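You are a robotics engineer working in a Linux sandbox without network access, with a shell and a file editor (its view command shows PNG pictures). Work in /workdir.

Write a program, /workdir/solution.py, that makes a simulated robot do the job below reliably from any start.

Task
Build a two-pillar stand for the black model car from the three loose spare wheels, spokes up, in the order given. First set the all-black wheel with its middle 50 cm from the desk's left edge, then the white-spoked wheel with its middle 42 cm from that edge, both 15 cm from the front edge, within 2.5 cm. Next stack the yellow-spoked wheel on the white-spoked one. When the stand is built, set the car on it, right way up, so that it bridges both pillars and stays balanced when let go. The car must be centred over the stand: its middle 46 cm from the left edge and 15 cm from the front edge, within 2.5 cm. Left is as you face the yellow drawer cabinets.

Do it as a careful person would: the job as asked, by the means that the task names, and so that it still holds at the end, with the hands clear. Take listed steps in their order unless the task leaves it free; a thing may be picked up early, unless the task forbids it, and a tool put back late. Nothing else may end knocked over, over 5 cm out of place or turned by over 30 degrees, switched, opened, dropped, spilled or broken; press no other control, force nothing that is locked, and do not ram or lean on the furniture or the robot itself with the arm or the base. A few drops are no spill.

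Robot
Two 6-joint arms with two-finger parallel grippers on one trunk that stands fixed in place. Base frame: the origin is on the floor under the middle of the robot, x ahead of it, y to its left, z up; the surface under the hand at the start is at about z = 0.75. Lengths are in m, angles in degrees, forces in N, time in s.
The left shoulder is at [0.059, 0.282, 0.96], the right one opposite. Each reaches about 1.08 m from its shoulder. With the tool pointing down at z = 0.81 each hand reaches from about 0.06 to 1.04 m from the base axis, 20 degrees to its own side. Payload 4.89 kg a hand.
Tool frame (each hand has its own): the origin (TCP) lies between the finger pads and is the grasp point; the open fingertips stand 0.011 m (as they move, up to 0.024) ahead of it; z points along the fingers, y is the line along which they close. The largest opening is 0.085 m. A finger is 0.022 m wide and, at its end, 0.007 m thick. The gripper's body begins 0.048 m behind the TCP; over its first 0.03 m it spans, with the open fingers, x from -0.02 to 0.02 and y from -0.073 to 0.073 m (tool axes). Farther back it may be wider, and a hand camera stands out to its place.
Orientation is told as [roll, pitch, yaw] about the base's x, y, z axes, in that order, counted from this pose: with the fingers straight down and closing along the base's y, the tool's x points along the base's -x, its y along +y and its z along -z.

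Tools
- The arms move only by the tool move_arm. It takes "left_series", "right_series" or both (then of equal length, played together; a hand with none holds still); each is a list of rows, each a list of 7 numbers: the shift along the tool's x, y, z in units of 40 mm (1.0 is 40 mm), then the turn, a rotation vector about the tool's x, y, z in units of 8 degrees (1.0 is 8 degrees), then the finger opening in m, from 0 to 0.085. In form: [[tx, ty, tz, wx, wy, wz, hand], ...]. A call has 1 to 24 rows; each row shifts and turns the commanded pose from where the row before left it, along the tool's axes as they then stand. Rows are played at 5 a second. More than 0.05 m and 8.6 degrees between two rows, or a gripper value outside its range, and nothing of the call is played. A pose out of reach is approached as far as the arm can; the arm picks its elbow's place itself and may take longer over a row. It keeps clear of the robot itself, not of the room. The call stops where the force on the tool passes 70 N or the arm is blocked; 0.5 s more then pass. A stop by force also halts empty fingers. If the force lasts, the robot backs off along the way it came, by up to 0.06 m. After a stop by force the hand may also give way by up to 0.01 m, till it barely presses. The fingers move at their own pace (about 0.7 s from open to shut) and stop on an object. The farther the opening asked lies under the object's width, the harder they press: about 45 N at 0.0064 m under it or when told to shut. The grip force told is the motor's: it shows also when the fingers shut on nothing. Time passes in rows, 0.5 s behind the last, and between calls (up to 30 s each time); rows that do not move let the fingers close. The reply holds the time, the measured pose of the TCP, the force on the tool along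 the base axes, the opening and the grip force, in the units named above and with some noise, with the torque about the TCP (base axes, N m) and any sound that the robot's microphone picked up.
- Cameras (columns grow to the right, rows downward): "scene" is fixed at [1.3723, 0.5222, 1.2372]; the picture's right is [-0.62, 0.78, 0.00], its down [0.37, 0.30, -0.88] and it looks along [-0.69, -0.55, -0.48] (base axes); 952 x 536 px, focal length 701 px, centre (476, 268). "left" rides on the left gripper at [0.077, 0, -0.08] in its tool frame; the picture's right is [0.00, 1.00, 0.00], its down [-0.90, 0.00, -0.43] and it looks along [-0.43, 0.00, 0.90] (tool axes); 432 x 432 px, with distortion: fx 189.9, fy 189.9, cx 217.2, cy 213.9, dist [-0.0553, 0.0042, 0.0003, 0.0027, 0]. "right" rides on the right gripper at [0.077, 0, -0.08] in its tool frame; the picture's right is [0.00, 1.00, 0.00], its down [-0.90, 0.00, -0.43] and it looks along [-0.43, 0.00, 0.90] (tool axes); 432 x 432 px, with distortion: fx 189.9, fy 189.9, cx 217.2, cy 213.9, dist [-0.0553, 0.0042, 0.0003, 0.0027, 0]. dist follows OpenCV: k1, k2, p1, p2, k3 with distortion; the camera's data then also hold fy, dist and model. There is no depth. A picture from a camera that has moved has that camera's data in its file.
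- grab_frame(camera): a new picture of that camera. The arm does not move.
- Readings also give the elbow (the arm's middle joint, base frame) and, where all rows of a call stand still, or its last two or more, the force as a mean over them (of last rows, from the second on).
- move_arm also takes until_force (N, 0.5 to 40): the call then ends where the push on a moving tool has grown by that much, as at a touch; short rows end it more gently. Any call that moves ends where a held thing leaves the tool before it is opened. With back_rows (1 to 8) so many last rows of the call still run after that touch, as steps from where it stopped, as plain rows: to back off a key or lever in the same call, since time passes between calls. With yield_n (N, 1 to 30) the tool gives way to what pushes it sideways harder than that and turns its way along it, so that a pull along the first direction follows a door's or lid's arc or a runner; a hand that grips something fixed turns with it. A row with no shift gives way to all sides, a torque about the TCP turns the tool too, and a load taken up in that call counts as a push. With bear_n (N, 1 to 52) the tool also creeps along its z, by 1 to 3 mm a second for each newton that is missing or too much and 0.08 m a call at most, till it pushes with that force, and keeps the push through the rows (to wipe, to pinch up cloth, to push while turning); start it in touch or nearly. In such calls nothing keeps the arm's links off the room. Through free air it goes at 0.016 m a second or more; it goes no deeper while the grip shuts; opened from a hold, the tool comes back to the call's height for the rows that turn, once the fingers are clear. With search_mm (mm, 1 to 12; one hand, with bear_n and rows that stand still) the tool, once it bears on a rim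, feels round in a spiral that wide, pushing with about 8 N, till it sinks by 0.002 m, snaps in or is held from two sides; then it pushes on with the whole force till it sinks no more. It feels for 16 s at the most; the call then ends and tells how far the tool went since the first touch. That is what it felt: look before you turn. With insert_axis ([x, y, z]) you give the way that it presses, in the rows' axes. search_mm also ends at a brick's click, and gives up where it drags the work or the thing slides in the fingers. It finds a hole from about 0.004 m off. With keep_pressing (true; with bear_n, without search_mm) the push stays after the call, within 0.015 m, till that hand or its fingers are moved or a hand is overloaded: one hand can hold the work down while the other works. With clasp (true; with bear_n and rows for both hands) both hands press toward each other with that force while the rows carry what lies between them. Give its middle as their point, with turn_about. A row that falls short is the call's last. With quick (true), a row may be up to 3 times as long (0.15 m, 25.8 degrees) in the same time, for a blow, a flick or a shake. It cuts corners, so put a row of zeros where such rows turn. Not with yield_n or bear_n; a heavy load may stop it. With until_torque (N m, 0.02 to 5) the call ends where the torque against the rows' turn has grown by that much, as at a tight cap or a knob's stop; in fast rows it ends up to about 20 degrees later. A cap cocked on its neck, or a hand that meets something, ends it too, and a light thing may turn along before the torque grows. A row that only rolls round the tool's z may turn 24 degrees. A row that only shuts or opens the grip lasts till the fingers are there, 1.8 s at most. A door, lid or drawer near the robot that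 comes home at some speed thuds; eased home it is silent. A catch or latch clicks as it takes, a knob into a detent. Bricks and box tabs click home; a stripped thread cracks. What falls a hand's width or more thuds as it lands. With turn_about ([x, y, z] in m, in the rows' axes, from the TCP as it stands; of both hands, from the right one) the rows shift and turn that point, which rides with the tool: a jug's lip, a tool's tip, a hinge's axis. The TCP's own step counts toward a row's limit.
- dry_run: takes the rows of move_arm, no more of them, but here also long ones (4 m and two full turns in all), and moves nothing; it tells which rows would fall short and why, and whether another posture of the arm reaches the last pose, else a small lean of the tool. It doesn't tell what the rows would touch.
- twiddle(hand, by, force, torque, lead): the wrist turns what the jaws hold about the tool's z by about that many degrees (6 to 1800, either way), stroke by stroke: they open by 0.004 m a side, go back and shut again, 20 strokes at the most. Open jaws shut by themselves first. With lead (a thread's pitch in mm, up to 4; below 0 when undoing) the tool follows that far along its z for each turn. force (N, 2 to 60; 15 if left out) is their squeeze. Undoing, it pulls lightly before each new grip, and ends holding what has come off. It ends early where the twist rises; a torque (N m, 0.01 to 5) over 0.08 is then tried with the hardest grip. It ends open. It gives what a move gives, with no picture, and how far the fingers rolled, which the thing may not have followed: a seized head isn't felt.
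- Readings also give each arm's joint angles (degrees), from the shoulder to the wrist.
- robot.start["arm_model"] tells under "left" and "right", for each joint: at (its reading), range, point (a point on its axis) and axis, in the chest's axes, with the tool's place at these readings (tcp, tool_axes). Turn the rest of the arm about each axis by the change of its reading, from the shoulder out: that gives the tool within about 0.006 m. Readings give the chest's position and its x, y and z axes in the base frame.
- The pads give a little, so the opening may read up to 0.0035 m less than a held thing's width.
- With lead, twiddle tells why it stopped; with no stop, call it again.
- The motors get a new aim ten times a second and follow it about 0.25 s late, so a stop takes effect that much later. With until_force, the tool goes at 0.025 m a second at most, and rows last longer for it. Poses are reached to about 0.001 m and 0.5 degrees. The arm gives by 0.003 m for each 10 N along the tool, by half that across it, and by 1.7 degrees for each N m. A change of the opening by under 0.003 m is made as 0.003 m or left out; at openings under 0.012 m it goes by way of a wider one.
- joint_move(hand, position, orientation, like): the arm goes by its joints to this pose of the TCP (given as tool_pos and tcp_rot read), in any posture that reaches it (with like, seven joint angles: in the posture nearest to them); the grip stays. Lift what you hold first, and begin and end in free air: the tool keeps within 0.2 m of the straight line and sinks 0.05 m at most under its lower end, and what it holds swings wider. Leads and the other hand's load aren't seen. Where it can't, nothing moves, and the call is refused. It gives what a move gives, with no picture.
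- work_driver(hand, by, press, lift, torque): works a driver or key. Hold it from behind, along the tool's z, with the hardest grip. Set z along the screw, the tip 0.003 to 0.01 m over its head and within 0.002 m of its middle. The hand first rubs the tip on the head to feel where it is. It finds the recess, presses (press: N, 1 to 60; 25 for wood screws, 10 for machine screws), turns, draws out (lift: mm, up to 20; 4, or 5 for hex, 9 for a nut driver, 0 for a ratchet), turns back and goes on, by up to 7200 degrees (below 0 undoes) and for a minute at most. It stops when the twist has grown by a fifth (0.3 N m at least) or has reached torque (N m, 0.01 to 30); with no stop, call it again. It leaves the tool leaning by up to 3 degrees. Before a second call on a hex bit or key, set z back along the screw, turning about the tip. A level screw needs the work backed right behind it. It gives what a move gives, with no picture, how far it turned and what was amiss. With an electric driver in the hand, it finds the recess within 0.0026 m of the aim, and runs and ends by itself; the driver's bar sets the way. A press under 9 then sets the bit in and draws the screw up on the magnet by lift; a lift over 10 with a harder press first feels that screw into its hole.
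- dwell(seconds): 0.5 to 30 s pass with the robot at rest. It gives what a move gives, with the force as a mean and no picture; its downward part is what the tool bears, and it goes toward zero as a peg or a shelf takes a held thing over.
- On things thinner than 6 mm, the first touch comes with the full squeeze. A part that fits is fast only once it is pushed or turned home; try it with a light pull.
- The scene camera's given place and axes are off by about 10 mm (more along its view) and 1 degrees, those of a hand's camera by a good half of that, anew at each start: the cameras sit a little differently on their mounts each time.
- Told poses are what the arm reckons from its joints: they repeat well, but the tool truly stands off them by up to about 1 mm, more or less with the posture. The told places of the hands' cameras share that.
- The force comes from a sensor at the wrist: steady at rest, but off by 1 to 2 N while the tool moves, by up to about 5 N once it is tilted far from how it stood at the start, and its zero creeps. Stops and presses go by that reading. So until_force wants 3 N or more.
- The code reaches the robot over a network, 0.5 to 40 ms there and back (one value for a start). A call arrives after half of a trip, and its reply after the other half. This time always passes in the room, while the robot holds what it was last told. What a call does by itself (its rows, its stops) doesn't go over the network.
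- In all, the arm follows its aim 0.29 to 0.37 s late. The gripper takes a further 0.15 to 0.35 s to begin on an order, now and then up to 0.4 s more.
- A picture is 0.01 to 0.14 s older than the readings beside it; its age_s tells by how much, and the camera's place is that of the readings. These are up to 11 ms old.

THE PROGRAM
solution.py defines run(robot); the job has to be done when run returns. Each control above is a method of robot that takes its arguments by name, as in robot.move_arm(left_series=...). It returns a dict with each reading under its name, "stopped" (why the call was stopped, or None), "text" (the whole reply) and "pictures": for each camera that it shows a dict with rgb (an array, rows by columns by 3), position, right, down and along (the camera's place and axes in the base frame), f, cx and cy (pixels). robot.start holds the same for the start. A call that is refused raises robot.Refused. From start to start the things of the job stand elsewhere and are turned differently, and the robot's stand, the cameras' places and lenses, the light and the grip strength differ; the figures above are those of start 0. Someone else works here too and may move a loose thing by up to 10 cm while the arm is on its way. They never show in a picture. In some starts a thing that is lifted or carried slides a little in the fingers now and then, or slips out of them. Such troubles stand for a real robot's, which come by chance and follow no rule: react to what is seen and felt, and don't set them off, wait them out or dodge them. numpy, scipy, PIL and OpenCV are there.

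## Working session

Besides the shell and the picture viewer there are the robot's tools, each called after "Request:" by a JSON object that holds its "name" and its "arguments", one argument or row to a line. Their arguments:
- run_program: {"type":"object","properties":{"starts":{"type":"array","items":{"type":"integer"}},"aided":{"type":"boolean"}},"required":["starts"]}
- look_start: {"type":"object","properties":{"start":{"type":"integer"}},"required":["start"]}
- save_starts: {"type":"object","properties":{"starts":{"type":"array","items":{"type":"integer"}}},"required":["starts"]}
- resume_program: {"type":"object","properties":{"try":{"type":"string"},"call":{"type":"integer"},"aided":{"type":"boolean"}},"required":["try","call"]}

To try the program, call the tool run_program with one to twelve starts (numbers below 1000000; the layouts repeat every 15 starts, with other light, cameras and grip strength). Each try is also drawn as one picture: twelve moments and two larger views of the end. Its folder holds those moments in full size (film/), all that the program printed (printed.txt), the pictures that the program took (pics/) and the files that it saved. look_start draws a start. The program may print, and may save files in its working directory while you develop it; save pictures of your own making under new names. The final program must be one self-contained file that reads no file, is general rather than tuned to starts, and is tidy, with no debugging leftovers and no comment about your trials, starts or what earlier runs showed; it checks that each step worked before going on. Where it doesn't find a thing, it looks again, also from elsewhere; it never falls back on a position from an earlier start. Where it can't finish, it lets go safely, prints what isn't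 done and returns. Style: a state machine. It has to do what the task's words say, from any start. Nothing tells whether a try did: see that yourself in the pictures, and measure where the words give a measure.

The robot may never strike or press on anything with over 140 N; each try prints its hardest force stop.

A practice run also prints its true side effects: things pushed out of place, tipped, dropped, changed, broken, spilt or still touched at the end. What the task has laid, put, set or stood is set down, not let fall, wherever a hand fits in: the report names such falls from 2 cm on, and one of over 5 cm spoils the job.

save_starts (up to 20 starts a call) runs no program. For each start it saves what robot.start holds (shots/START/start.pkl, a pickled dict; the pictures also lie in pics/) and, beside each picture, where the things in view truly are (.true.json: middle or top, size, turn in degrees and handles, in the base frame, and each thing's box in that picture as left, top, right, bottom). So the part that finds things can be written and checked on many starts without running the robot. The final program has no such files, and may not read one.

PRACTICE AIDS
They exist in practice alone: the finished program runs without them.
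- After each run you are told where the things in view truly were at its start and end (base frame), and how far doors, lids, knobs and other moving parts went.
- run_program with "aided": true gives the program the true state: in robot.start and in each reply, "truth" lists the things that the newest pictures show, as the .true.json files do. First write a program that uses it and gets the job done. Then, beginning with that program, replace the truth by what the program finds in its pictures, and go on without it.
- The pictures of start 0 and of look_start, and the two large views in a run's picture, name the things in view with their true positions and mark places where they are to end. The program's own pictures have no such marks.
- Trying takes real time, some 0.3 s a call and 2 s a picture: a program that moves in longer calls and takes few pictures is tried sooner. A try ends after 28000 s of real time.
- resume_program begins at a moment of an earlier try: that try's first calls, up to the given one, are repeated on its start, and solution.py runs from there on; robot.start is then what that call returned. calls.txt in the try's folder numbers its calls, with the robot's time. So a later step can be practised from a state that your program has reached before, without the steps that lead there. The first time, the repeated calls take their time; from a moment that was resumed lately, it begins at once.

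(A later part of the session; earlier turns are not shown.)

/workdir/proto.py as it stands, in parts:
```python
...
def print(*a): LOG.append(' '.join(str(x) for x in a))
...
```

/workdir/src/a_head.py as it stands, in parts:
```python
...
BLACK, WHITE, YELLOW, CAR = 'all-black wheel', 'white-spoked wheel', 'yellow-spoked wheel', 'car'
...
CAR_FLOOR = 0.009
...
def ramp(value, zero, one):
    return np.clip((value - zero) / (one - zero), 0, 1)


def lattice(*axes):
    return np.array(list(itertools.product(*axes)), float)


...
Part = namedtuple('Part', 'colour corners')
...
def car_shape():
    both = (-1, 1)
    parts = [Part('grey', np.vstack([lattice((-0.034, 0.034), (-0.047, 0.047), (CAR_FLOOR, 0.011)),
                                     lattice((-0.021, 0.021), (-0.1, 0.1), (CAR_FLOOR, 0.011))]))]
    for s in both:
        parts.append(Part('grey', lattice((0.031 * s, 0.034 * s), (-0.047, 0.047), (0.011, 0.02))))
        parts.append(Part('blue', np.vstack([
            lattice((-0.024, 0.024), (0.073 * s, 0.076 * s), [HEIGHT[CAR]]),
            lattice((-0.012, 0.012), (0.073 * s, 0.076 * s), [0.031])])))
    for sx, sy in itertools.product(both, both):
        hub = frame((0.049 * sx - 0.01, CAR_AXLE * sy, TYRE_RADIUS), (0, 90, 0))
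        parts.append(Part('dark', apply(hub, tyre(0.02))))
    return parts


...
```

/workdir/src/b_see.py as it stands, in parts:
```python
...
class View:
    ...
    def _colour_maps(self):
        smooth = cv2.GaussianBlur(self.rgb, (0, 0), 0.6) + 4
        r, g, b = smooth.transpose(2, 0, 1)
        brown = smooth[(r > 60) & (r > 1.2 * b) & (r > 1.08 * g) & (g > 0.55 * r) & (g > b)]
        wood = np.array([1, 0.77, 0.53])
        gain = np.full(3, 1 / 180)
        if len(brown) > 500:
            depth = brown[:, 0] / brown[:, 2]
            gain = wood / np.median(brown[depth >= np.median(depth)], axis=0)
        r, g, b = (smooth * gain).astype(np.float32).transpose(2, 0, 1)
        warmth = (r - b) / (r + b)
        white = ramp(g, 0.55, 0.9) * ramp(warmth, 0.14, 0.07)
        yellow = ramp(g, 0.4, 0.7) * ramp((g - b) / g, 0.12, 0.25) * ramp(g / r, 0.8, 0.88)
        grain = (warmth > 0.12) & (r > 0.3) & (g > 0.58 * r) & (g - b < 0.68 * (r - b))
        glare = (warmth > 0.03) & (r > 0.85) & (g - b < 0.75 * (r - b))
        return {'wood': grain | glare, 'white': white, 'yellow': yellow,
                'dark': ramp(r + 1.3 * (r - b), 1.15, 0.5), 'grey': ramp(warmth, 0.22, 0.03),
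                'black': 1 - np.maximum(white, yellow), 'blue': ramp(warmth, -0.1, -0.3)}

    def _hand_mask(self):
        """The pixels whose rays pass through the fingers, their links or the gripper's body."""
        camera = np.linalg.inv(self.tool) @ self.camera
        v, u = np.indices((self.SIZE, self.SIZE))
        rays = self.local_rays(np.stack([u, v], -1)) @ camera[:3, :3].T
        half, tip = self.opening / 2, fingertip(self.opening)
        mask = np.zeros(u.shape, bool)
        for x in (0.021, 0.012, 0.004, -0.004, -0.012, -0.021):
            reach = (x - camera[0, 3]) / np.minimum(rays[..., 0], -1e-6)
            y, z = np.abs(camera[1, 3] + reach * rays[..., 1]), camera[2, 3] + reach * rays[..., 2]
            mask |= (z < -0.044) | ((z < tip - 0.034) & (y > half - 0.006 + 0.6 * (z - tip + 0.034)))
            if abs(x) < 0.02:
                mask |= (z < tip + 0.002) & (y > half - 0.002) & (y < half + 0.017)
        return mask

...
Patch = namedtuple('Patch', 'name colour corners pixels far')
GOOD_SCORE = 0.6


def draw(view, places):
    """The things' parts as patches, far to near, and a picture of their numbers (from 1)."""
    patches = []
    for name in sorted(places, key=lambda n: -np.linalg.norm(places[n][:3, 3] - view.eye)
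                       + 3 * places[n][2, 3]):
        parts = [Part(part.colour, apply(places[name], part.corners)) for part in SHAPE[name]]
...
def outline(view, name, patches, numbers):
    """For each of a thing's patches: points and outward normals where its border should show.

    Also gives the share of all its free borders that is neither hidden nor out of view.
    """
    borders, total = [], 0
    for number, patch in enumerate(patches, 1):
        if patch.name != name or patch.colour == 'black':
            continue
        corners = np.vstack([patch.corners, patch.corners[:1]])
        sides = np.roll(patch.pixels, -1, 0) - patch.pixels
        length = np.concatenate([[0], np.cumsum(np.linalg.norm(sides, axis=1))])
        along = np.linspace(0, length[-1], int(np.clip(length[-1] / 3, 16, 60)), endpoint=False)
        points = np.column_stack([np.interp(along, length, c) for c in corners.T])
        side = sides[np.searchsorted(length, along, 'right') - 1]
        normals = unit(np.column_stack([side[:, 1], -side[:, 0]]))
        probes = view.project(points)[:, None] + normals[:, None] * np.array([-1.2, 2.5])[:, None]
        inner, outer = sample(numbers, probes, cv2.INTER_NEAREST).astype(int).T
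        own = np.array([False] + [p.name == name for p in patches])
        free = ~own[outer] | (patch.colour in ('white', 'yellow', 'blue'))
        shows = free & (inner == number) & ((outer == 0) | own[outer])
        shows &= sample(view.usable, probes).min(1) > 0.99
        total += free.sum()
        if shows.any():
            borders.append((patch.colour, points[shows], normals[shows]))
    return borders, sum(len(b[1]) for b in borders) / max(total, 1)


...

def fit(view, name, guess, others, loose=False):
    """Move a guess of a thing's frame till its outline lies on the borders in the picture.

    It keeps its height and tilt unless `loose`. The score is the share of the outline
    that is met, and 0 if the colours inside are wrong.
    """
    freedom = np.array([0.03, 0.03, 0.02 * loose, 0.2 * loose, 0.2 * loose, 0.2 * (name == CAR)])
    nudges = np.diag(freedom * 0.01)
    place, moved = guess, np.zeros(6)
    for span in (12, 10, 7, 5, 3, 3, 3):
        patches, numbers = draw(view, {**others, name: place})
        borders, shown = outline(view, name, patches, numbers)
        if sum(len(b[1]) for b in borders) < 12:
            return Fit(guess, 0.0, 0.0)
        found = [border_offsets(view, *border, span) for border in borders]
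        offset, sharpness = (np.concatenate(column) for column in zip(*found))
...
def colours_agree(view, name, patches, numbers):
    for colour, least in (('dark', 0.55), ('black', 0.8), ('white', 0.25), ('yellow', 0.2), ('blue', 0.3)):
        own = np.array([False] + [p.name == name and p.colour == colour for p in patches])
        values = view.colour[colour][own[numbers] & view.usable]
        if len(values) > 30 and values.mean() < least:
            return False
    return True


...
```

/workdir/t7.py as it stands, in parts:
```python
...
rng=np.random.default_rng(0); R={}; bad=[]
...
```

```bash
cd /workdir && cat proto.py && cat t6.py t7.py dbg.py
```

```text
import numpy as np, pickle
from scipy.spatial.transform import Rotation as Rot
LOG=[]
def print(*a): LOG.append(' '.join(str(x) for x in a))
R0=np.diag([-1.,1,-1])
def orient(yaw,lean=0):
    return Rot.from_euler('z',yaw,degrees=True).as_matrix()@Rot.from_euler('y',-lean,degrees=True).as_matrix()@R0
def tip(w): return .011+.94*(np.sqrt(.05715**2-(w/2-.005)**2)-.0431)
def slack(h,p,R):
    s=1 if h=='left' else -1
    W=np.array(p)-.2422*R[:,2]-np.array([.06,.42*s,.96])
    d=np.hypot(W[0],W[1]); a=np.arctan2(W[1],W[0])+s*np.arcsin(.134/d)
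    u=np.array([np.cos(a),np.sin(a),0]); n=np.array([-u[1],u[0],0])
    ax=np.cross(R[:,2],n); ax/=np.linalg.norm(ax)
    w=W-.0998*ax
    return .817-np.hypot(w@u,w[2])
class Bot:
    def __init__(s,robot):
        s.r=robot; s.last=robot.start; s.log=[]; s.open={'left':.085,'right':.085}; s.T={}
        s.note(robot.start)
    def note(s,r):
        for t in r['truth']: s.T[t['name']]=t
    def pose(s,h):
        return np.array(s.last[h+'_tool_pos']),Rot.from_euler('xyz',s.last[h+'_tcp_rot'],degrees=True).as_matrix()@R0
    def rows(s,h,p1,R1,n):
        p,R=s.pose(h); rv=Rot.from_matrix(R.T@R1).as_rotvec(); out=[]
        for i in range(n):
            Ri=R@Rot.from_rotvec(rv*i/n).as_matrix()
            out.append([*(Ri.T@(p1-p)/n/.04),*(np.degrees(rv)/n/8),s.open[h]])
        return [[float(v) for v in r] for r in out]
    def go(s,step=.04,kw={},**t):
        n=1
        for h,(p1,R1) in t.items():
            p,R=s.pose(h)
            n=max(n,int(np.ceil(np.linalg.norm(np.array(p1)-p)/step)),int(np.ceil(np.degrees(Rot.from_matrix(R.T@R1).magnitude())/8)))
        rows={h+'_series':s.rows(h,np.array(p1),R1,n) for h,(p1,R1) in t.items()}
        for i in range(0,n,24):
            s.last=s.r.move_arm(**{k:v[i:i+24] for k,v in rows.items()},**kw)
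            if s.last['stopped']: break
        for h in t: s.say(h,np.round(t[h][0],4))
    def say(s,h,w):
        L=s.last
        print(h,w,L[h+'_tool_pos'],L[h+'_tcp_rot'],'F',L[h+'_wrist_force'],L[h+'_torque'],'w',L[h+'_width'],L[h+'_grip_force'],'elb',L[h+'_joint angles'][3],L['stopped'],L['time_s'],[k+str(L[k]) for k in L if 'sound' in k])
    def grip(s,h,w):
        s.open[h]=w; s.last=s.r.move_arm(**{h+'_series':[[0,0,0,0,0,0,w]]}); s.say(h,'grip')
    def snap(s,c,tag):
        r=s.r.grab_frame(camera=c); r['tag']=tag; r['last']=s.last; s.log.append((c,r)); s.note(r)
        print('  snap',tag,[(t['name'][:5],t['centre'],t['yaw'],t['tilt']) for t in r['truth'] if t['name'] in NAMES])
    def at(s,n): return np.array(s.T[n]['centre'])
NAMES=['black wheel','white spoked wheel','yellow spoked wheel','model car chassis']
def transfer(b,name,goal,h,base):
    car=name==NAMES[3]; w=.067 if car else .045
    for attempt in range(4):
        for look in range(4):
            c=b.at(name)
            yaw=b.T[name]['yaw']-90 if car else (20 if h=='right' else 0)
            if car: c=c+.007*np.array([np.cos(np.radians(yaw+180)),np.sin(np.radians(yaw+180)),0])
            pyaw=-90 if car else (45 if h=='right' else 0)
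            for lean in range(0,40,4):
                if car: lean=-lean
                R=orient(yaw,lean); RP=orient(pyaw,lean-4.3*car)
                z=.753+tip(w)*np.cos(np.radians(lean))+.011*abs(np.sin(np.radians(lean)))
                off=-R[:,2]*(z-.762)/-R[2,2]
                if min(slack(h,[c[0]+off[0],c[1]+off[1],z+.06],R),slack(h,[goal[0],goal[1],z+.08],RP))>.012: break
            p=np.array([c[0]+off[0],c[1]+off[1],z])
            print(name,'lean',lean)
            if look==0:
                b.open[h]=.085
                q=b.pose(h)[0]
                b.go(**{h:([*(p[:2]-.15*R[:2,2]),max(.9,q[2])],R)})
                b.go(**{h:(p-.13*R[:,2],R)}); b.snap(h,'hover '+name)
                if np.linalg.norm(b.at(name)-c)>.01: continue
            if not car: b.open[h]=.07
            b.go(**{h:(p+[0,0,.06 if car else .045],R)}); b.snap(h,'near '+name)
            if np.linalg.norm(b.at(name)-c)<.01: break
        b.go(step=.01,kw=dict(until_force=10),**{h:(p,R)}); b.snap(h,'down '+name)
        b.grip(h,w-.012)
        b.snap(h,'gripped '+name)
        lift=.045 if name in NAMES[1:] else .02
        b.go(step=.01,**{h:(p+[0,0,lift],R)})
        b.last=b.r.dwell(seconds=1); b.say(h,'dwell')
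        b.snap(h,'lifted '+name)
        if b.last[h+'_width']>w-.006:
            g=np.array([goal[0],goal[1],base+.75])+RP@R.T@(p-[c[0],c[1],.75])
            b.go(step=.025,**{h:([g[0],g[1],z+lift],RP)}); b.snap(h,'over '+name)
            if b.last[h+'_width']>w-.006 and not b.last['stopped']:
                b.go(step=.002,kw=dict(until_force=5),**{h:(g-[0,0,.004],RP)})
                b.last=b.r.dwell(seconds=1); b.say(h,'dwell')
                b.snap(h,'set '+name)
                b.grip(h,.085 if car else .065)
                b.go(step=.02,**{h:(g+[0,0,.06],RP)})
                b.go(**{h:(g+[0,0,.06]-.08*RP[:,2],RP)}); b.snap(h,'placed '+name)
                return
        print('LOST',b.last['text'])
        b.grip(h,.085); q,R=b.pose(h); b.go(**{h:(q-.13*R[:,2],R)}); b.snap(h,'lost '+name)
def run(robot):
    b=Bot(robot)
    s=b.T['desk front strip']['top']; fx=s[0]-.135; ly=s[1]+.95
    try:
        for l,r in ((([fx+.14,.40,1.0],orient(0)),([fx+.14,-.2,1.0],orient(0))),(([fx+.18,.45,.98],orient(60)),([fx+.18,-.2,.98],orient(-60))),(([fx+.2,.3,.98],orient(-60)),([fx+.18,-.3,.98],orient(60))),(([fx+.22,.3,.97],orient(0,20)),([fx+.22,-.15,.97],orient(0,20)))):
            b.go(left=l,right=r); b.snap('left','survey'); b.snap('right','survey')
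        b.go(left=([.6,.5,1.0],orient(0)))
        x=fx+.15
        transfer(b,NAMES[0],[x,ly-.5],'right',0)
        transfer(b,NAMES[1],[x,ly-.42],'right',0)
        b.go(right=([.6,-.25,1.0],orient(0)))
        transfer(b,NAMES[2],b.at(NAMES[1]),'left',.02)
        b.go(left=([.6,.5,1.0],orient(0)))
        transfer(b,NAMES[3],[x,ly-.46],'right',.028)
        b.snap('scene','end')
    finally:
        pickle.dump(b.log,open('log.pkl','wb')); open('log.txt','w').write('\n'.join(LOG))
import lib,pickle,time,sys
from lib import *
D=pickle.load(open('data.pkl','rb'))
TN={BLACK:'black wheel',WHITE:'white spoked wheel',YELLOW:'yellow spoked wheel',CAR:'model car chassis'}
def mkview(d,mount=np.eye(4)):
    h=d['hand'];L=d['last']
    return View(d['pic'],tool_frame(np.r_[L[h+'_tool_pos'],L[h+'_tcp_rot']]),L[h+'_width'],mount)
def truth(d):
    out={}
    for n,k in TN.items():
        t=d['truth'].get(k)
        if t is None: continue
        if n==CAR:
            F=frame(t['centre'],(t['tilt'],0,t['yaw'])); out[n]=F@frame((0,.007,-.032))
        else: out[n]=frame(np.array(t['centre'])-[0,0,HEIGHT[n]/2])
    return out
if __name__=='__main__':
  M={}
  for run in dict.fromkeys(d['run'] for d in D):
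    allv=[]
    for h in SIDE:
        V=[mkview(d) for d in D if d['run']==run and d['hand']==h and d['tag']=='survey']
        t=time.time(); M[run,h]=m=calibrate(V); allv+=V
    s=[d for d in D if d['run']==run][0]['truth']['desk front strip']['top']
    t1=time.time()
    f=desk_edge(allv,(-1,0)); l=desk_edge(allv,(0,1))
    c=np.linalg.solve([f[0],l[0]],[f[1]-.15,l[1]-.46])
    print(run,round(t1-t,2),round(time.time()-t1,2),np.round(f[0],4),np.round(l[0],4),np.round((c-[s[0]+.015,s[1]+.49])*1000,1))
  pickle.dump(M,open('mounts.pkl','wb'))
from t6 import *
M=pickle.load(open('mounts.pkl','rb'))
rng=np.random.default_rng(0); R={}; bad=[]
t0=time.time()
for i,d in enumerate(D):
    v=mkview(d,M[d['run'],d['hand']]); T=truth(d); w=d['tag'].split()[0]
    for n in T:
        if TN[n] not in d['seen']: continue
        mine=TN[n] in d['tag']
        if not mine and w not in('survey','placed'): continue
        loose=mine and (w in('lifted','over','set') or (n==CAR and w=='placed'))
        g=nudged(T[n],rng.normal(0,.003,3)*[1,1,loose],rng.normal(0,.03,3)*[loose,loose,n==CAR])
        f=fit(v,n,g,{k:T[k] for k in T if k!=n},loose)
        if f.shown<.35: continue
        e=(f.place[:3,3]-T[n][:3,3])*1000
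        a=np.degrees(np.arccos(min(1,f.place[:3,2]@T[n][:3,2])))
        R.setdefault((n[:5],w,mine),[]).append([*e,a,heading(f.place)-heading(T[n]),f.score,f.shown])
        if f.score<.6 or np.abs(e).max()>4: bad.append((i,d['run'],d['tag'][:12],n[:5],np.round(e,1).tolist(),round(f.score,2),round(f.shown,2),round(np.linalg.norm(T[n][:3,3]-v.eye),2)))
print(time.time()-t0)
np.set_printoptions(linewidth=200,precision=1,suppress=True)
for k in sorted(R):
    x=np.array(R[k]); print(k,len(x),'mean',x[:,:3].mean(0),'max',np.abs(x[:,:5]).max(0),'score %.2f %.2f %.2f'%tuple(np.percentile(x[:,5],[0,10,50])),'shown %.2f'%x[:,6].min())
print(len(bad))
for b in bad[:int(sys.argv[1])]: print(*b)
from t6 import *
def overlay(v,n,place,others,size=480,crop=True,show=None):
    patches,numbers=draw(v,{**others,n:place}); borders,shown=outline(v,n,patches,numbers)
    px=np.vstack([p.pixels for p in patches if p.name==n]); c=px.mean(0); r=min(240,np.abs(px-c).max()*1.15+6)
    if not crop: c,r=np.array([240,240]),240
    k=size/(2*r); A=np.array([[k,0,size/2-k*c[0]],[0,k,size/2-k*c[1]]])
    src=v.rgb[...,::-1].copy() if show is None else np.dstack([v.colour[show]*255.]*3)
    src[~v.usable]=src[~v.usable]*.7+[40,0,40]
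    im=cv2.warpAffine(src.astype(np.float32),A,(size,size),flags=cv2.INTER_CUBIC).clip(0,255).astype(np.uint8)
    for b in borders:
        o,s=border_offsets(v,*b,3); p=v.project(b[1])
        for pi,ni,oi,si in zip(p,b[2],o,s):
            a=tuple((A@np.r_[pi,1]*16).astype(int)); e=tuple((A@np.r_[pi+ni*oi,1]*16).astype(int))
            col=(0,0,255) if si<.22 else (0,255,0) if abs(oi)<1 else (0,255,255)
            cv2.circle(im,a,24,col,-1,16,4)
            if si>=.22: cv2.line(im,a,e,col,1,16,4)
    return im
def sheet(ims,path,w=4):
    ims=list(ims)
    while len(ims)%w: ims.append(ims[0]*0)
    cv2.imwrite(path,np.vstack([np.hstack(ims[i:i+w]) for i in range(0,len(ims),w)]))
if __name__=='__main__':
    M=pickle.load(open('mounts.pkl','rb')); ims=[]
    for a in sys.argv[1:]:
        i,n,*show=a.split(':'); d=D[int(i)]; n={'b':BLACK,'w':WHITE,'y':YELLOW,'c':CAR}[n]
        v=mkview(d,M[d['run'],d['hand']]); T=truth(d); O={k:T[k] for k in T if k!=n}
        f=fit(v,n,T[n],O); im=overlay(v,n,f.place,O,show=show[0] if show else None); cv2.putText(im,f'{a} {f.score:.2f} {f.shown:.2f}',(3,15),0,.5,(255,255,255)); ims.append(im)
    sheet(ims,'pics/dbg.png',3 if len(ims)<10 else 4)
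```

```bash
cd /workdir && cat mkdata.py && cat src/a_head.py src/b_see.py > lib.py && python t7.py 0; nproc; python - <<'E'
import pickle
D=pickle.load(open('data.pkl','rb'))
for i,d in enumerate(D[:48]): print(i,d['run'],d['hand'],d['tag'],end=' | ')
print(D[0].keys(), D[0]['truth'].keys())
E
```

```text
from vis import *
import glob
D=[]
for d in sorted(glob.glob('runs/00[34]_*'),key=lambda s:int(s.split('start')[1])):
    L=pickle.load(open(d+'/log.pkl','rb')); M={}
    for h in('left','right'):
        V=[View(r['pictures'][c]) for c,r in L if c==h and r['tag']=='survey']
        M[h]=calibrate(V,False); print(d[9:],h,np.round(M[h][:3]*1000,1),np.round(np.degrees(M[h][3:6]),2),round(M[h][6]*1000,1),end=' | ')
    print()
    T={}
    for c,r in L:
        if c=='scene': continue
        now={t['name']:t for t in r['truth']}; T.update(now)
        D.append(dict(run=d[9:],hand=c,tag=r['tag'],pic=r['pictures'][c],mount=M[c],truth=dict(T),seen=set(now),last={k:v for k,v in r['last'].items() if k not in('truth','pictures','text')}))
pickle.dump(D,open('data.pkl','wb')); print(len(D))
33.14185667037964
('all-b', 'down', True) 14 mean [ 0.1 -0.2  0. ] max [1.8 1.8 0.  0.  0. ] score 0.00 0.52 0.70 shown 0.87
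('all-b', 'gripped', True) 1 mean [-0.1  1.   0. ] max [0.1 1.  0.  0.  0. ] score 0.64 0.64 0.64 shown 0.65
('all-b', 'hover', True) 14 mean [-0.2 -0.4  0. ] max [1.2 1.6 0.  0.  0. ] score 1.00 1.00 1.00 shown 1.00
('all-b', 'lifted', True) 1 mean [-1.1  0.8  2.7] max [1.1 0.8 2.7 1.1 0. ] score 1.00 1.00 1.00 shown 0.62
('all-b', 'near', True) 19 mean [-0.3 -1.3  0. ] max [ 7.5 29.   0.   0.   0. ] score 0.00 0.66 0.97 shown 0.80
('all-b', 'over', True) 2 mean [-1.1 -0.6  3.3] max [1.5 1.3 3.5 1.8 0. ] score 1.00 1.00 1.00 shown 0.60
('all-b', 'placed', False) 28 mean [-0.4  0.2  0. ] max [1.5 2.4 0.  0.  0. ] score 0.94 0.96 0.98 shown 1.00
('all-b', 'placed', True) 14 mean [-0.2 -0.1  0. ] max [1.2 2.2 0.  0.  0. ] score 0.93 0.93 0.95 shown 1.00
('all-b', 'set', True) 2 mean [-1.2 -0.7  3.1] max [1.4 1.4 3.6 2.9 0. ] score 0.97 0.98 0.99 shown 0.62
('all-b', 'survey', False) 52 mean [-0.1 -0.4  0. ] max [1.5 3.  0.  0.  0. ] score 0.93 1.00 1.00 shown 0.46
('car', 'down', True) 17 mean [-0.4 -0.2  0. ] max [2.6 1.5 0.  0.  0.3] score 0.30 0.37 0.45 shown 0.54
('car', 'gripped', True) 17 mean [-0.2 -0.2  0. ] max [2.7 1.4 0.  0.  0.5] score 0.26 0.31 0.45 shown 0.42
('car', 'hover', True) 17 mean [-0.2 -0.   0. ] max [1.7 1.8 0.  0.  0.3] score 0.51 0.55 0.61 shown 0.91
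('car', 'lifted', True) 17 mean [-0.4  0.2 -0.4] max [1.9 1.6 1.7 1.3 0.6] score 0.60 0.62 0.68 shown 0.43
('car', 'lost', True) 3 mean [-1.1  0.4  0. ] max [2.  0.7 0.  0.  0.3] score 0.56 0.57 0.62 shown 0.90
('car', 'near', True) 17 mean [-0.3 -0.   0. ] max [2.1 1.8 0.  0.  0.4] score 0.38 0.41 0.48 shown 0.82
('car', 'over', True) 17 mean [-0.1  0.4  0.5] max [2.1 2.7 9.  6.7 0.9] score 0.00 0.48 0.66 shown 0.35
('car', 'placed', True) 14 mean [0.  0.3 0. ] max [1.  2.2 1.3 1.  0.5] score 0.67 0.70 0.73 shown 0.91
('car', 'set', True) 14 mean [-0.2  0.1  0.9] max [1.9 3.3 9.8 6.7 0.4] score 0.00 0.10 0.72 shown 0.44
('car', 'survey', False) 55 mean [-0.3 -0.4  0. ] max [2.1 2.  0.  0.  0.4] score 0.33 0.47 0.58 shown 0.51
('white', 'down', True) 15 mean [ 0.3 -0.3  0. ] max [1.9 2.  0.  0.  0. ] score 0.59 0.63 0.92 shown 1.00
('white', 'gripped', True) 15 mean [ 0.4 -0.   0. ] max [2.  1.9 0.  0.  0. ] score 0.60 0.61 0.80 shown 0.46
('white', 'hover', True) 16 mean [-0.1 -0.4  0. ] max [1.3 1.7 0.  0.  0. ] score 0.80 0.82 0.98 shown 1.00
('white', 'lifted', True) 16 mean [-0.1 -0.3  0.3] max [ 1.8  2.2 11.7 14.8  1. ] score 0.65 0.97 1.00 shown 0.43
('white', 'lost', True) 2 mean [ 0.6 -1.1  0. ] max [1.  1.5 0.  0.  0. ] score 0.94 0.95 0.97 shown 1.00
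('white', 'near', True) 18 mean [ 0.1 -0.3  0. ] max [2.7 5.4 0.  0.  0. ] score 0.78 0.82 0.91 shown 1.00
('white', 'over', True) 15 mean [ 0.5  0.  -0.5] max [ 4.3  3.5  8.  11.4  1.1] score 0.62 0.78 1.00 shown 0.46
('white', 'placed', False) 14 mean [ 0.1 -0.4  0. ] max [1.9 1.8 0.  0.  0. ] score 0.83 0.84 0.92 shown 1.00
('white', 'placed', True) 14 mean [-0.1 -0.4  0. ] max [1.  2.1 0.  0.  0. ] score 0.89 0.93 1.00 shown 1.00
('white', 'set', True) 14 mean [-2.  -2.1  3.2] max [ 9.8  8.9 12.7 18.2  0.4] score 0.44 0.92 0.97 shown 0.44
('white', 'survey', False) 84 mean [-0.3 -0.   0. ] max [2.  4.1 0.  0.  0. ] score 0.54 0.81 0.97 shown 0.37
('yello', 'down', True) 15 mean [-0.4 -0.2  0. ] max [1.1 1.3 0.  0.  0. ] score 0.69 0.75 0.82 shown 1.00
('yello', 'gripped', True) 15 mean [-0.5 -0.1  0. ] max [1.3 1.1 0.  0.  0. ] score 0.71 0.73 0.81 shown 0.44
('yello', 'hover', True) 15 mean [-0.1  0.   0. ] max [1.7 1.1 0.  0.  0. ] score 0.60 0.60 0.68 shown 1.00
('yello', 'lifted', True) 15 mean [ 0.3 -0.2  0.1] max [1.6 1.3 1.4 3.8 0. ] score 0.89 0.91 0.96 shown 0.44
('yello', 'lost', True) 1 mean [0.8 0.3 0. ] max [0.8 0.3 0.  0.  0. ] score 0.75 0.75 0.75 shown 1.00
('yello', 'near', True) 17 mean [-0.4 -0.   0. ] max [3.1 1.3 0.  0.  0. ] score 0.63 0.63 0.68 shown 1.00
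('yello', 'over', True) 11 mean [-0.6 -0.1  0.7] max [ 2.1  1.3  2.3 16.6  2.2] score 0.53 0.97 1.00 shown 0.35
('yello', 'placed', False) 27 mean [-0.1 -0.4  0. ] max [2.3 2.4 0.  0.  0. ] score 0.50 0.65 0.80 shown 0.55
('yello', 'placed', True) 14 mean [-0.8 -0.2  0. ] max [2.  1.5 0.  0.  0. ] score 0.49 0.53 0.61 shown 0.86
('yello', 'set', True) 9 mean [-1.6 -0.3  1.5] max [2.7 1.2 2.1 1.2 0.1] score 0.95 0.96 0.98 shown 0.35
('yello', 'survey', False) 61 mean [0.1 0.1 0. ] max [1.9 3.5 0.  0.  0. ] score 0.00 0.49 0.68 shown 0.50
146
2
0 start0 left survey | 1 start0 right survey | 2 start0 left survey | 3 start0 right survey | 4 start0 left survey | 5 start0 right survey | 6 start0 left survey | 7 start0 right survey | 8 start0 right hover black wheel | 9 start0 right near black wheel | 10 start0 right near black wheel | 11 start0 right down black wheel | 12 start0 right gripped black wheel | 13 start0 right lifted black wheel | 14 start0 right over black wheel | 15 start0 right set black wheel | 16 start0 right placed black wheel | 17 start0 right hover white spoked wheel | 18 start0 right near white spoked wheel | 19 start0 right down white spoked wheel | 20 start0 right gripped white spoked wheel | 21 start0 right lifted white spoked wheel | 22 start0 right over white spoked wheel | 23 start0 right set white spoked wheel | 24 start0 right placed white spoked wheel | 25 start0 left hover yellow spoked wheel | 26 start0 left near yellow spoked wheel | 27 start0 left down yellow spoked wheel | 28 start0 left gripped yellow spoked wheel | 29 start0 left lifted yellow spoked wheel | 30 start0 left over yellow spoked wheel | 31 start0 left set yellow spoked wheel | 32 start0 left placed yellow spoked wheel | 33 start0 right hover model car chassis | 34 start0 right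 near model car chassis | 35 start0 right down model car chassis | 36 start0 right gripped model car chassis | 37 start0 right lifted model car chassis | 38 start0 right over model car chassis | 39 start0 right set model car chassis | 40 start0 right placed model car chassis | 41 start1 left survey | 42 start1 right survey | 43 start1 left survey | 44 start1 right survey | 45 start1 left survey | 46 start1 right survey | 47 start1 left survey | dict_keys(['run', 'hand', 'tag', 'pic', 'mount', 'truth', 'seen', 'last']) dict_keys(['black wheel', 'desk front strip', 'white spoked wheel', 'yellow spoked wheel', 'model car chassis', 'rear left car wheel', 'sealed label carton', 'rear right car wheel', 'brake knob', 'bind plug', 'throttle trigger', 'bind loop', 'front left car wheel', 'steering servo', 'receiver', 'transmitter'])
```

```bash
cd /workdir && python dbg.py 33:c 34:c 37:c 40:c 13:b 21:w 25:y 32:y 23:w
```

```text
(no output)
```

View /workdir/pics/dbg.png

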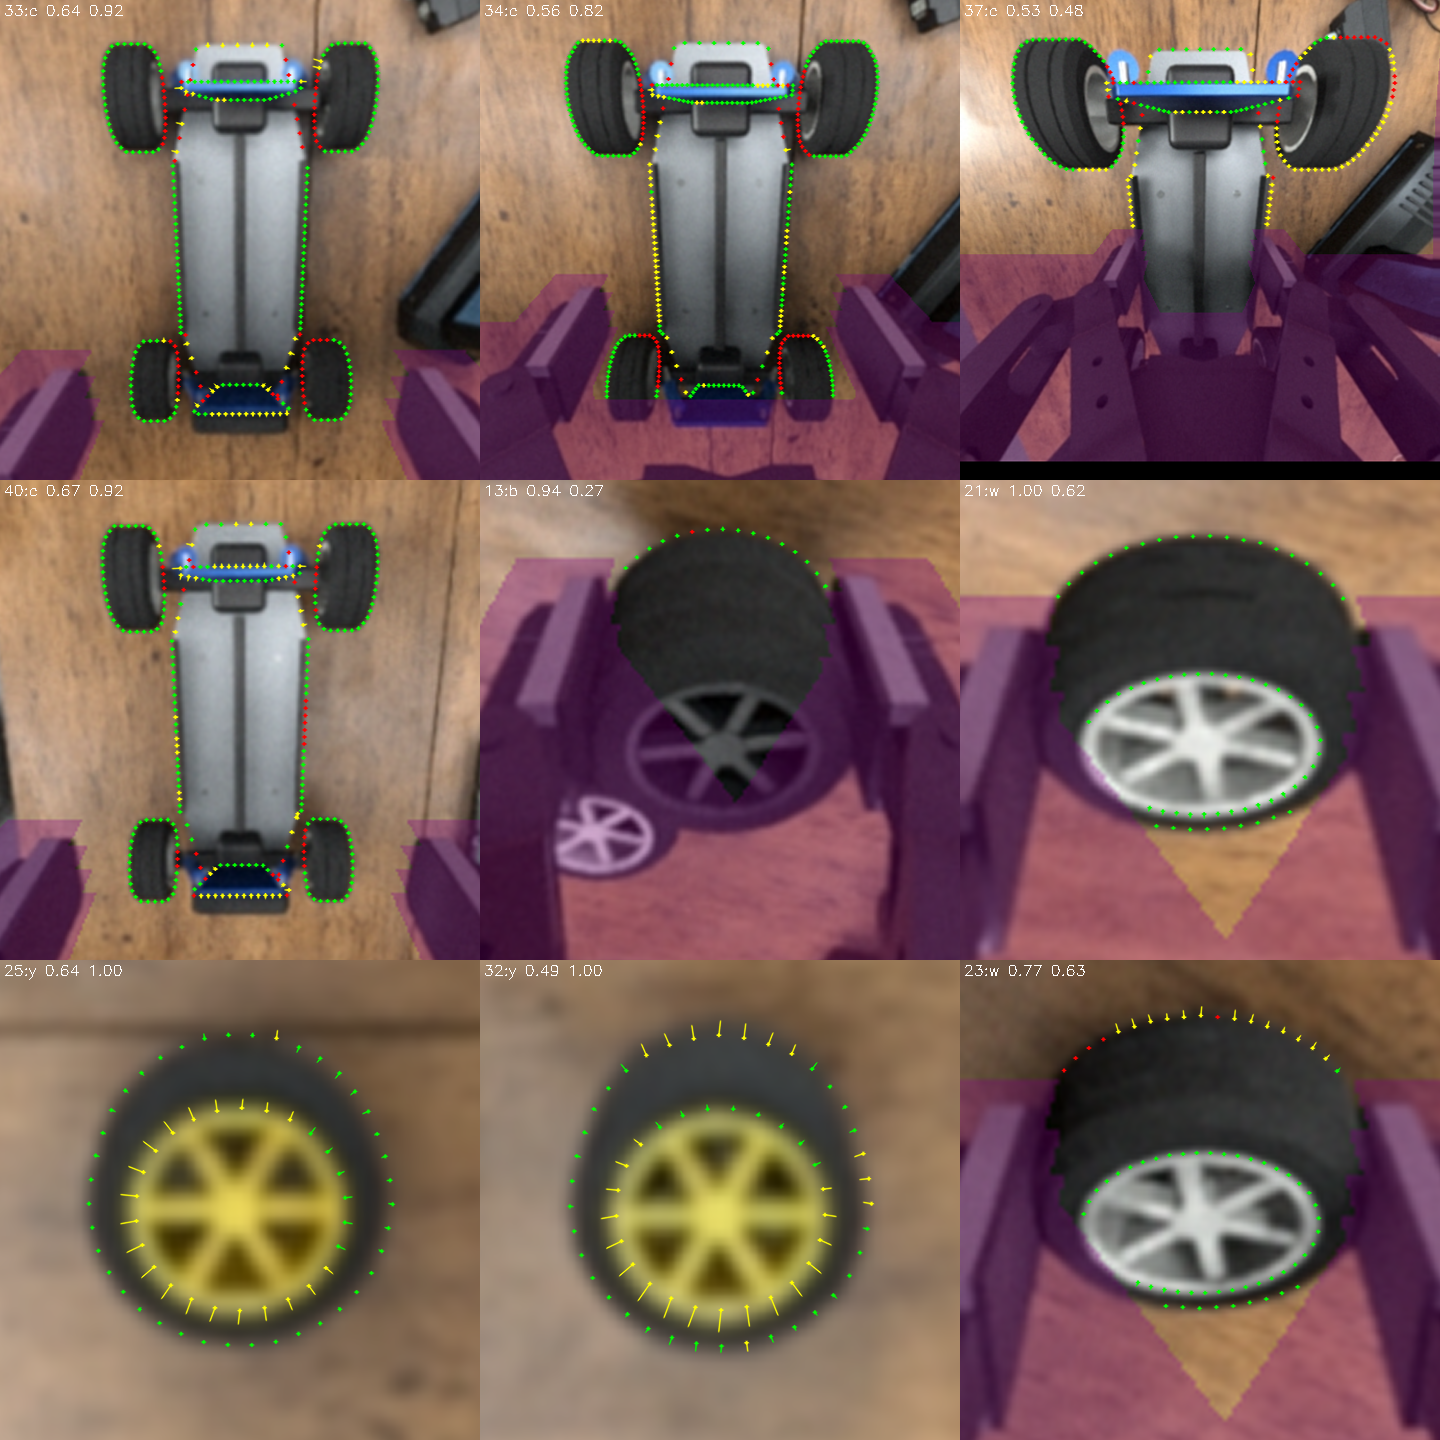

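```bash
cd /workdir && python - <<'E'
import re
a=open('src/a_head.py').read(); b=open('src/b_see.py').read()
a=a.replace("""        parts.append(Part('grey', lattice((0.031 * s, 0.034 * s), (-0.047, 0.047), (0.011, 0.02))))
""","""        parts.append(Part('grey', lattice((0.031 * s, 0.0345 * s), (-0.047, 0.047), (0.011, 0.02))))
        parts.append(Part('plain', lattice((-0.04, 0.04), (0.051 * s, 0.09 * s), (CAR_FLOOR, 0.012))))
""").replace("(-0.034, 0.034), (-0.047","(-0.0345, 0.0345), (-0.047")
open('src/a_head.py','w').write(a)
b=b.replace("""        return {'wood': grain | glare, 'white': white, 'yellow': yellow,
""","""        return {'wood': grain | glare, 'white': white, 'yellow': yellow, 'bright': ramp(g, 0.2, 1.2),
""")
b=b.replace("""            mask |= (z < -0.044) | ((z < tip - 0.034) & (y > half - 0.006 + 0.6 * (z - tip + 0.034)))
            if abs(x) < 0.02:
                mask |= (z < tip + 0.002) & (y > half - 0.002) & (y < half + 0.017)
""","""            between_links = np.interp(z, [-0.052, tip - 0.036], [0.006, half])
            mask |= (z < -0.046) | ((z < tip - 0.034) & (y > between_links) & (y < half + 0.045))
            if abs(x) < 0.02:
                mask |= (z < tip + 0.002) & (y > half - 0.002) & (y < half + 0.017)
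""")
b=b.replace("""        if patch.name != name or patch.colour == 'black':""","""        if patch.name != name or patch.colour not in BORDER_MAP:""")
b=b.replace("borders.append((patch.colour, points","borders.append((BORDER_MAP[patch.colour], points")
b=b.replace("GOOD_SCORE = 0.6\n","""GOOD_SCORE = 0.6
BORDER_MAP = {'dark': 'dark', 'grey': 'grey', 'blue': 'blue', 'white': 'bright', 'yellow': 'bright'}

# How freely a fit may shift (m) and turn (radians) a thing along the base axes.
RESTING = (0.03, 0.03, 0, 0, 0, 0.2)
HELD = (0.003, 0.003, 0.008, 0.02, 0.02, 0.02)
LOOSE = (0.03, 0.03, 0.02, 0.2, 0.2, 0.2)
""")
b=b.replace("def fit(view, name, guess, others, loose=False):","def fit(view, name, guess, others, freedom=RESTING):")
b=b.replace("""    It keeps its height and tilt unless `loose`. The score is the share of the outline
    that is met, and 0 if the colours inside are wrong.""","""    The score is the share of the outline that is met, and 0 if the colours inside are wrong.""")
b=b.replace("""    freedom = np.array([0.03, 0.03, 0.02 * loose, 0.2 * loose, 0.2 * loose, 0.2 * (name == CAR)])
""","""    freedom = np.array(freedom) * [1, 1, 1, 1, 1, name == CAR]
""")
b=b.replace("(('dark', 0.55),","(('dark', 0.45),")
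open('src/b_see.py','w').write(b)
t=open('t7.py').read()
t=t.replace("f=fit(v,n,g,{k:T[k] for k in T if k!=n},loose)","f=fit(v,n,g,{k:T[k] for k in T if k!=n},RESTING if not loose else LOOSE if w=='placed' else HELD)")
t=t.replace("rng.normal(0,.003,3)*[1,1,loose],rng.normal(0,.03,3)*[loose,loose,n==CAR]","rng.normal(0,.003,3)*[1-.6*loose,1-.6*loose,loose],rng.normal(0,.015,3)*[loose,loose,n==CAR]")
t=t.replace("f.shown<.35","f.shown<.2").replace("print(k,len(x),'mean',x[:,:3].mean(0),'max'","print(*k[:2],int(k[2]),len(x),'max'")
open('t7.py','w').write(t)
E
cat src/a_head.py src/b_see.py > lib.py && python t7.py 14 && python dbg.py 34:c 37:c 13:b 21:w 25:y 23:w
```

```text
39.46723127365112
all-b down 1 14 max [1.9 1.8 0.  0.  0. ] score 0.00 0.53 0.71 shown 0.90
all-b gripped 1 14 max [3.1 1.4 0.  0.  0. ] score 0.47 0.47 0.53 shown 0.47
all-b hover 1 14 max [1.2 1.6 0.  0.  0. ] score 1.00 1.00 1.00 shown 1.00
all-b lifted 1 14 max [2.2 2.2 3.1 1.7 0. ] score 0.87 0.92 1.00 shown 0.35
all-b near 1 19 max [ 7.5 29.   0.   0.   0. ] score 0.00 0.66 0.97 shown 0.80
all-b over 1 14 max [1.7 2.4 3.3 2.  0. ] score 0.97 1.00 1.00 shown 0.47
all-b placed 0 28 max [1.5 2.4 0.  0.  0. ] score 0.94 0.96 0.98 shown 1.00
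all-b placed 1 14 max [1.2 2.2 0.  0.  0. ] score 0.93 0.93 0.95 shown 1.00
all-b set 1 14 max [2.1 2.6 3.4 2.7 0. ] score 0.87 0.92 0.94 shown 0.48
all-b survey 0 52 max [1.5 3.  0.  0.  0. ] score 0.93 1.00 1.00 shown 0.46
car down 1 17 max [3.5 1.6 0.  0.  0.7] score 0.38 0.38 0.43 shown 0.50
car gripped 1 17 max [3.3 1.4 0.  0.  0.7] score 0.32 0.37 0.48 shown 0.39
car hover 1 17 max [1.8 1.8 0.  0.  0.3] score 0.52 0.60 0.64 shown 0.90
car lifted 1 17 max [1.9 1.5 2.  1.2 0.6] score 0.57 0.61 0.70 shown 0.41
car lost 1 3 max [2.  0.7 0.  0.  0.3] score 0.61 0.63 0.71 shown 0.88
car near 1 17 max [2.1 1.8 0.  0.  0.4] score 0.41 0.45 0.54 shown 0.78
car over 1 17 max [2.7 1.9 3.2 1.6 0.9] score 0.59 0.63 0.69 shown 0.36
car placed 1 14 max [1.1 2.2 1.3 1.  0.5] score 0.63 0.67 0.70 shown 0.90
car set 1 14 max [1.8 2.2 1.7 2.2 0.6] score 0.66 0.67 0.70 shown 0.40
car survey 0 57 max [6.5 3.2 0.  0.  4.6] score 0.47 0.57 0.64 shown 0.21
white down 1 15 max [2. 2. 0. 0. 0.] score 0.68 0.74 0.96 shown 1.00
white gripped 1 15 max [2.3 1.9 0.  0.  0. ] score 0.64 0.70 0.85 shown 0.74
white hover 1 16 max [1.3 1.7 0.  0.  0. ] score 0.84 0.91 1.00 shown 1.00
white lifted 1 16 max [1.9 1.8 2.2 1.4 0. ] score 0.91 0.98 1.00 shown 0.48
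white lost 1 2 max [1.  1.4 0.  0.  0. ] score 1.00 1.00 1.00 shown 1.00
white near 1 18 max [2.7 5.3 0.  0.  0. ] score 0.80 0.90 0.98 shown 1.00
white over 1 15 max [1.4 1.8 1.9 1.1 0. ] score 0.99 1.00 1.00 shown 0.72
white placed 0 17 max [1.9 1.8 0.  0.  0. ] score 0.85 0.89 0.97 shown 0.22
white placed 1 14 max [1.  2.1 0.  0.  0. ] score 0.90 0.95 1.00 shown 1.00
white set 1 14 max [1.6 3.5 3.5 1.6 0. ] score 0.94 0.96 0.98 shown 0.73
white survey 0 86 max [2.3 4.4 0.  0.  0. ] score 0.69 0.87 0.97 shown 0.22
yello down 1 15 max [1.2 1.3 0.  0.  0. ] score 0.82 0.98 1.00 shown 1.00
yello gripped 1 15 max [1.2 1.2 0.  0.  0. ] score 0.76 0.95 0.99 shown 0.74
yello hover 1 15 max [1.5 1.1 0.  0.  0. ] score 0.89 0.91 0.96 shown 1.00
yello lifted 1 15 max [1.4 1.4 1.6 0.9 0. ] score 0.92 0.99 1.00 shown 0.75
yello lost 1 1 max [0.8 0.3 0.  0.  0. ] score 0.88 0.88 0.88 shown 1.00
yello near 1 17 max [3.1 1.4 0.  0.  0. ] score 0.88 0.94 0.99 shown 1.00
yello over 1 14 max [1.9 1.1 2.4 1.  0. ] score 0.97 0.98 0.99 shown 0.61
yello placed 0 28 max [2.1 2.2 0.  0.  0. ] score 0.78 0.81 0.90 shown 0.43
yello placed 1 14 max [1.4 1.4 0.  0.  0. ] score 0.74 0.86 0.91 shown 0.86
yello set 1 14 max [2.  1.  1.7 1.6 0. ] score 0.98 0.98 0.99 shown 0.59
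yello survey 0 63 max [1.9 3.7 0.  0.  0. ] score 0.66 0.78 0.89 shown 0.33
88
1 start0 survey car [-0.5, -1.2, 0.0] 0.6 0.79 0.39
7 start0 survey car [-0.1, -1.1, 0.0] 0.57 0.9 0.34
9 start0 near black w all-b [-7.5, -29.0, 0.0] 0.42 0.95 0.19
12 start0 gripped blac all-b [0.3, -0.3, 0.0] 0.57 0.47 0.13
35 start0 down model c car [1.0, -1.0, 0.0] 0.49 0.54 0.13
36 start0 gripped mode car [0.4, -0.7, 0.0] 0.46 0.48 0.13
46 start1 survey car [0.4, 0.3, 0.0] 0.6 0.88 0.33
58 start1 near white s white [2.7, 4.5, 0.0] 0.97 1.0 0.16
76 start1 near model c car [-0.0, 1.0, 0.0] 0.53 0.96 0.18
77 start1 down model c car [-0.5, 0.3, 0.0] 0.43 0.57 0.13
78 start1 gripped mode car [0.6, 0.7, 0.0] 0.49 0.48 0.13
79 start1 lifted model car [-0.4, 1.2, -0.5] 0.6 0.47 0.13
80 start1 over model c car [0.7, 1.1, -0.9] 0.59 0.49 0.13
94 start2 gripped blac all-b [0.4, 1.4, 0.0] 0.52 0.55 0.13
```

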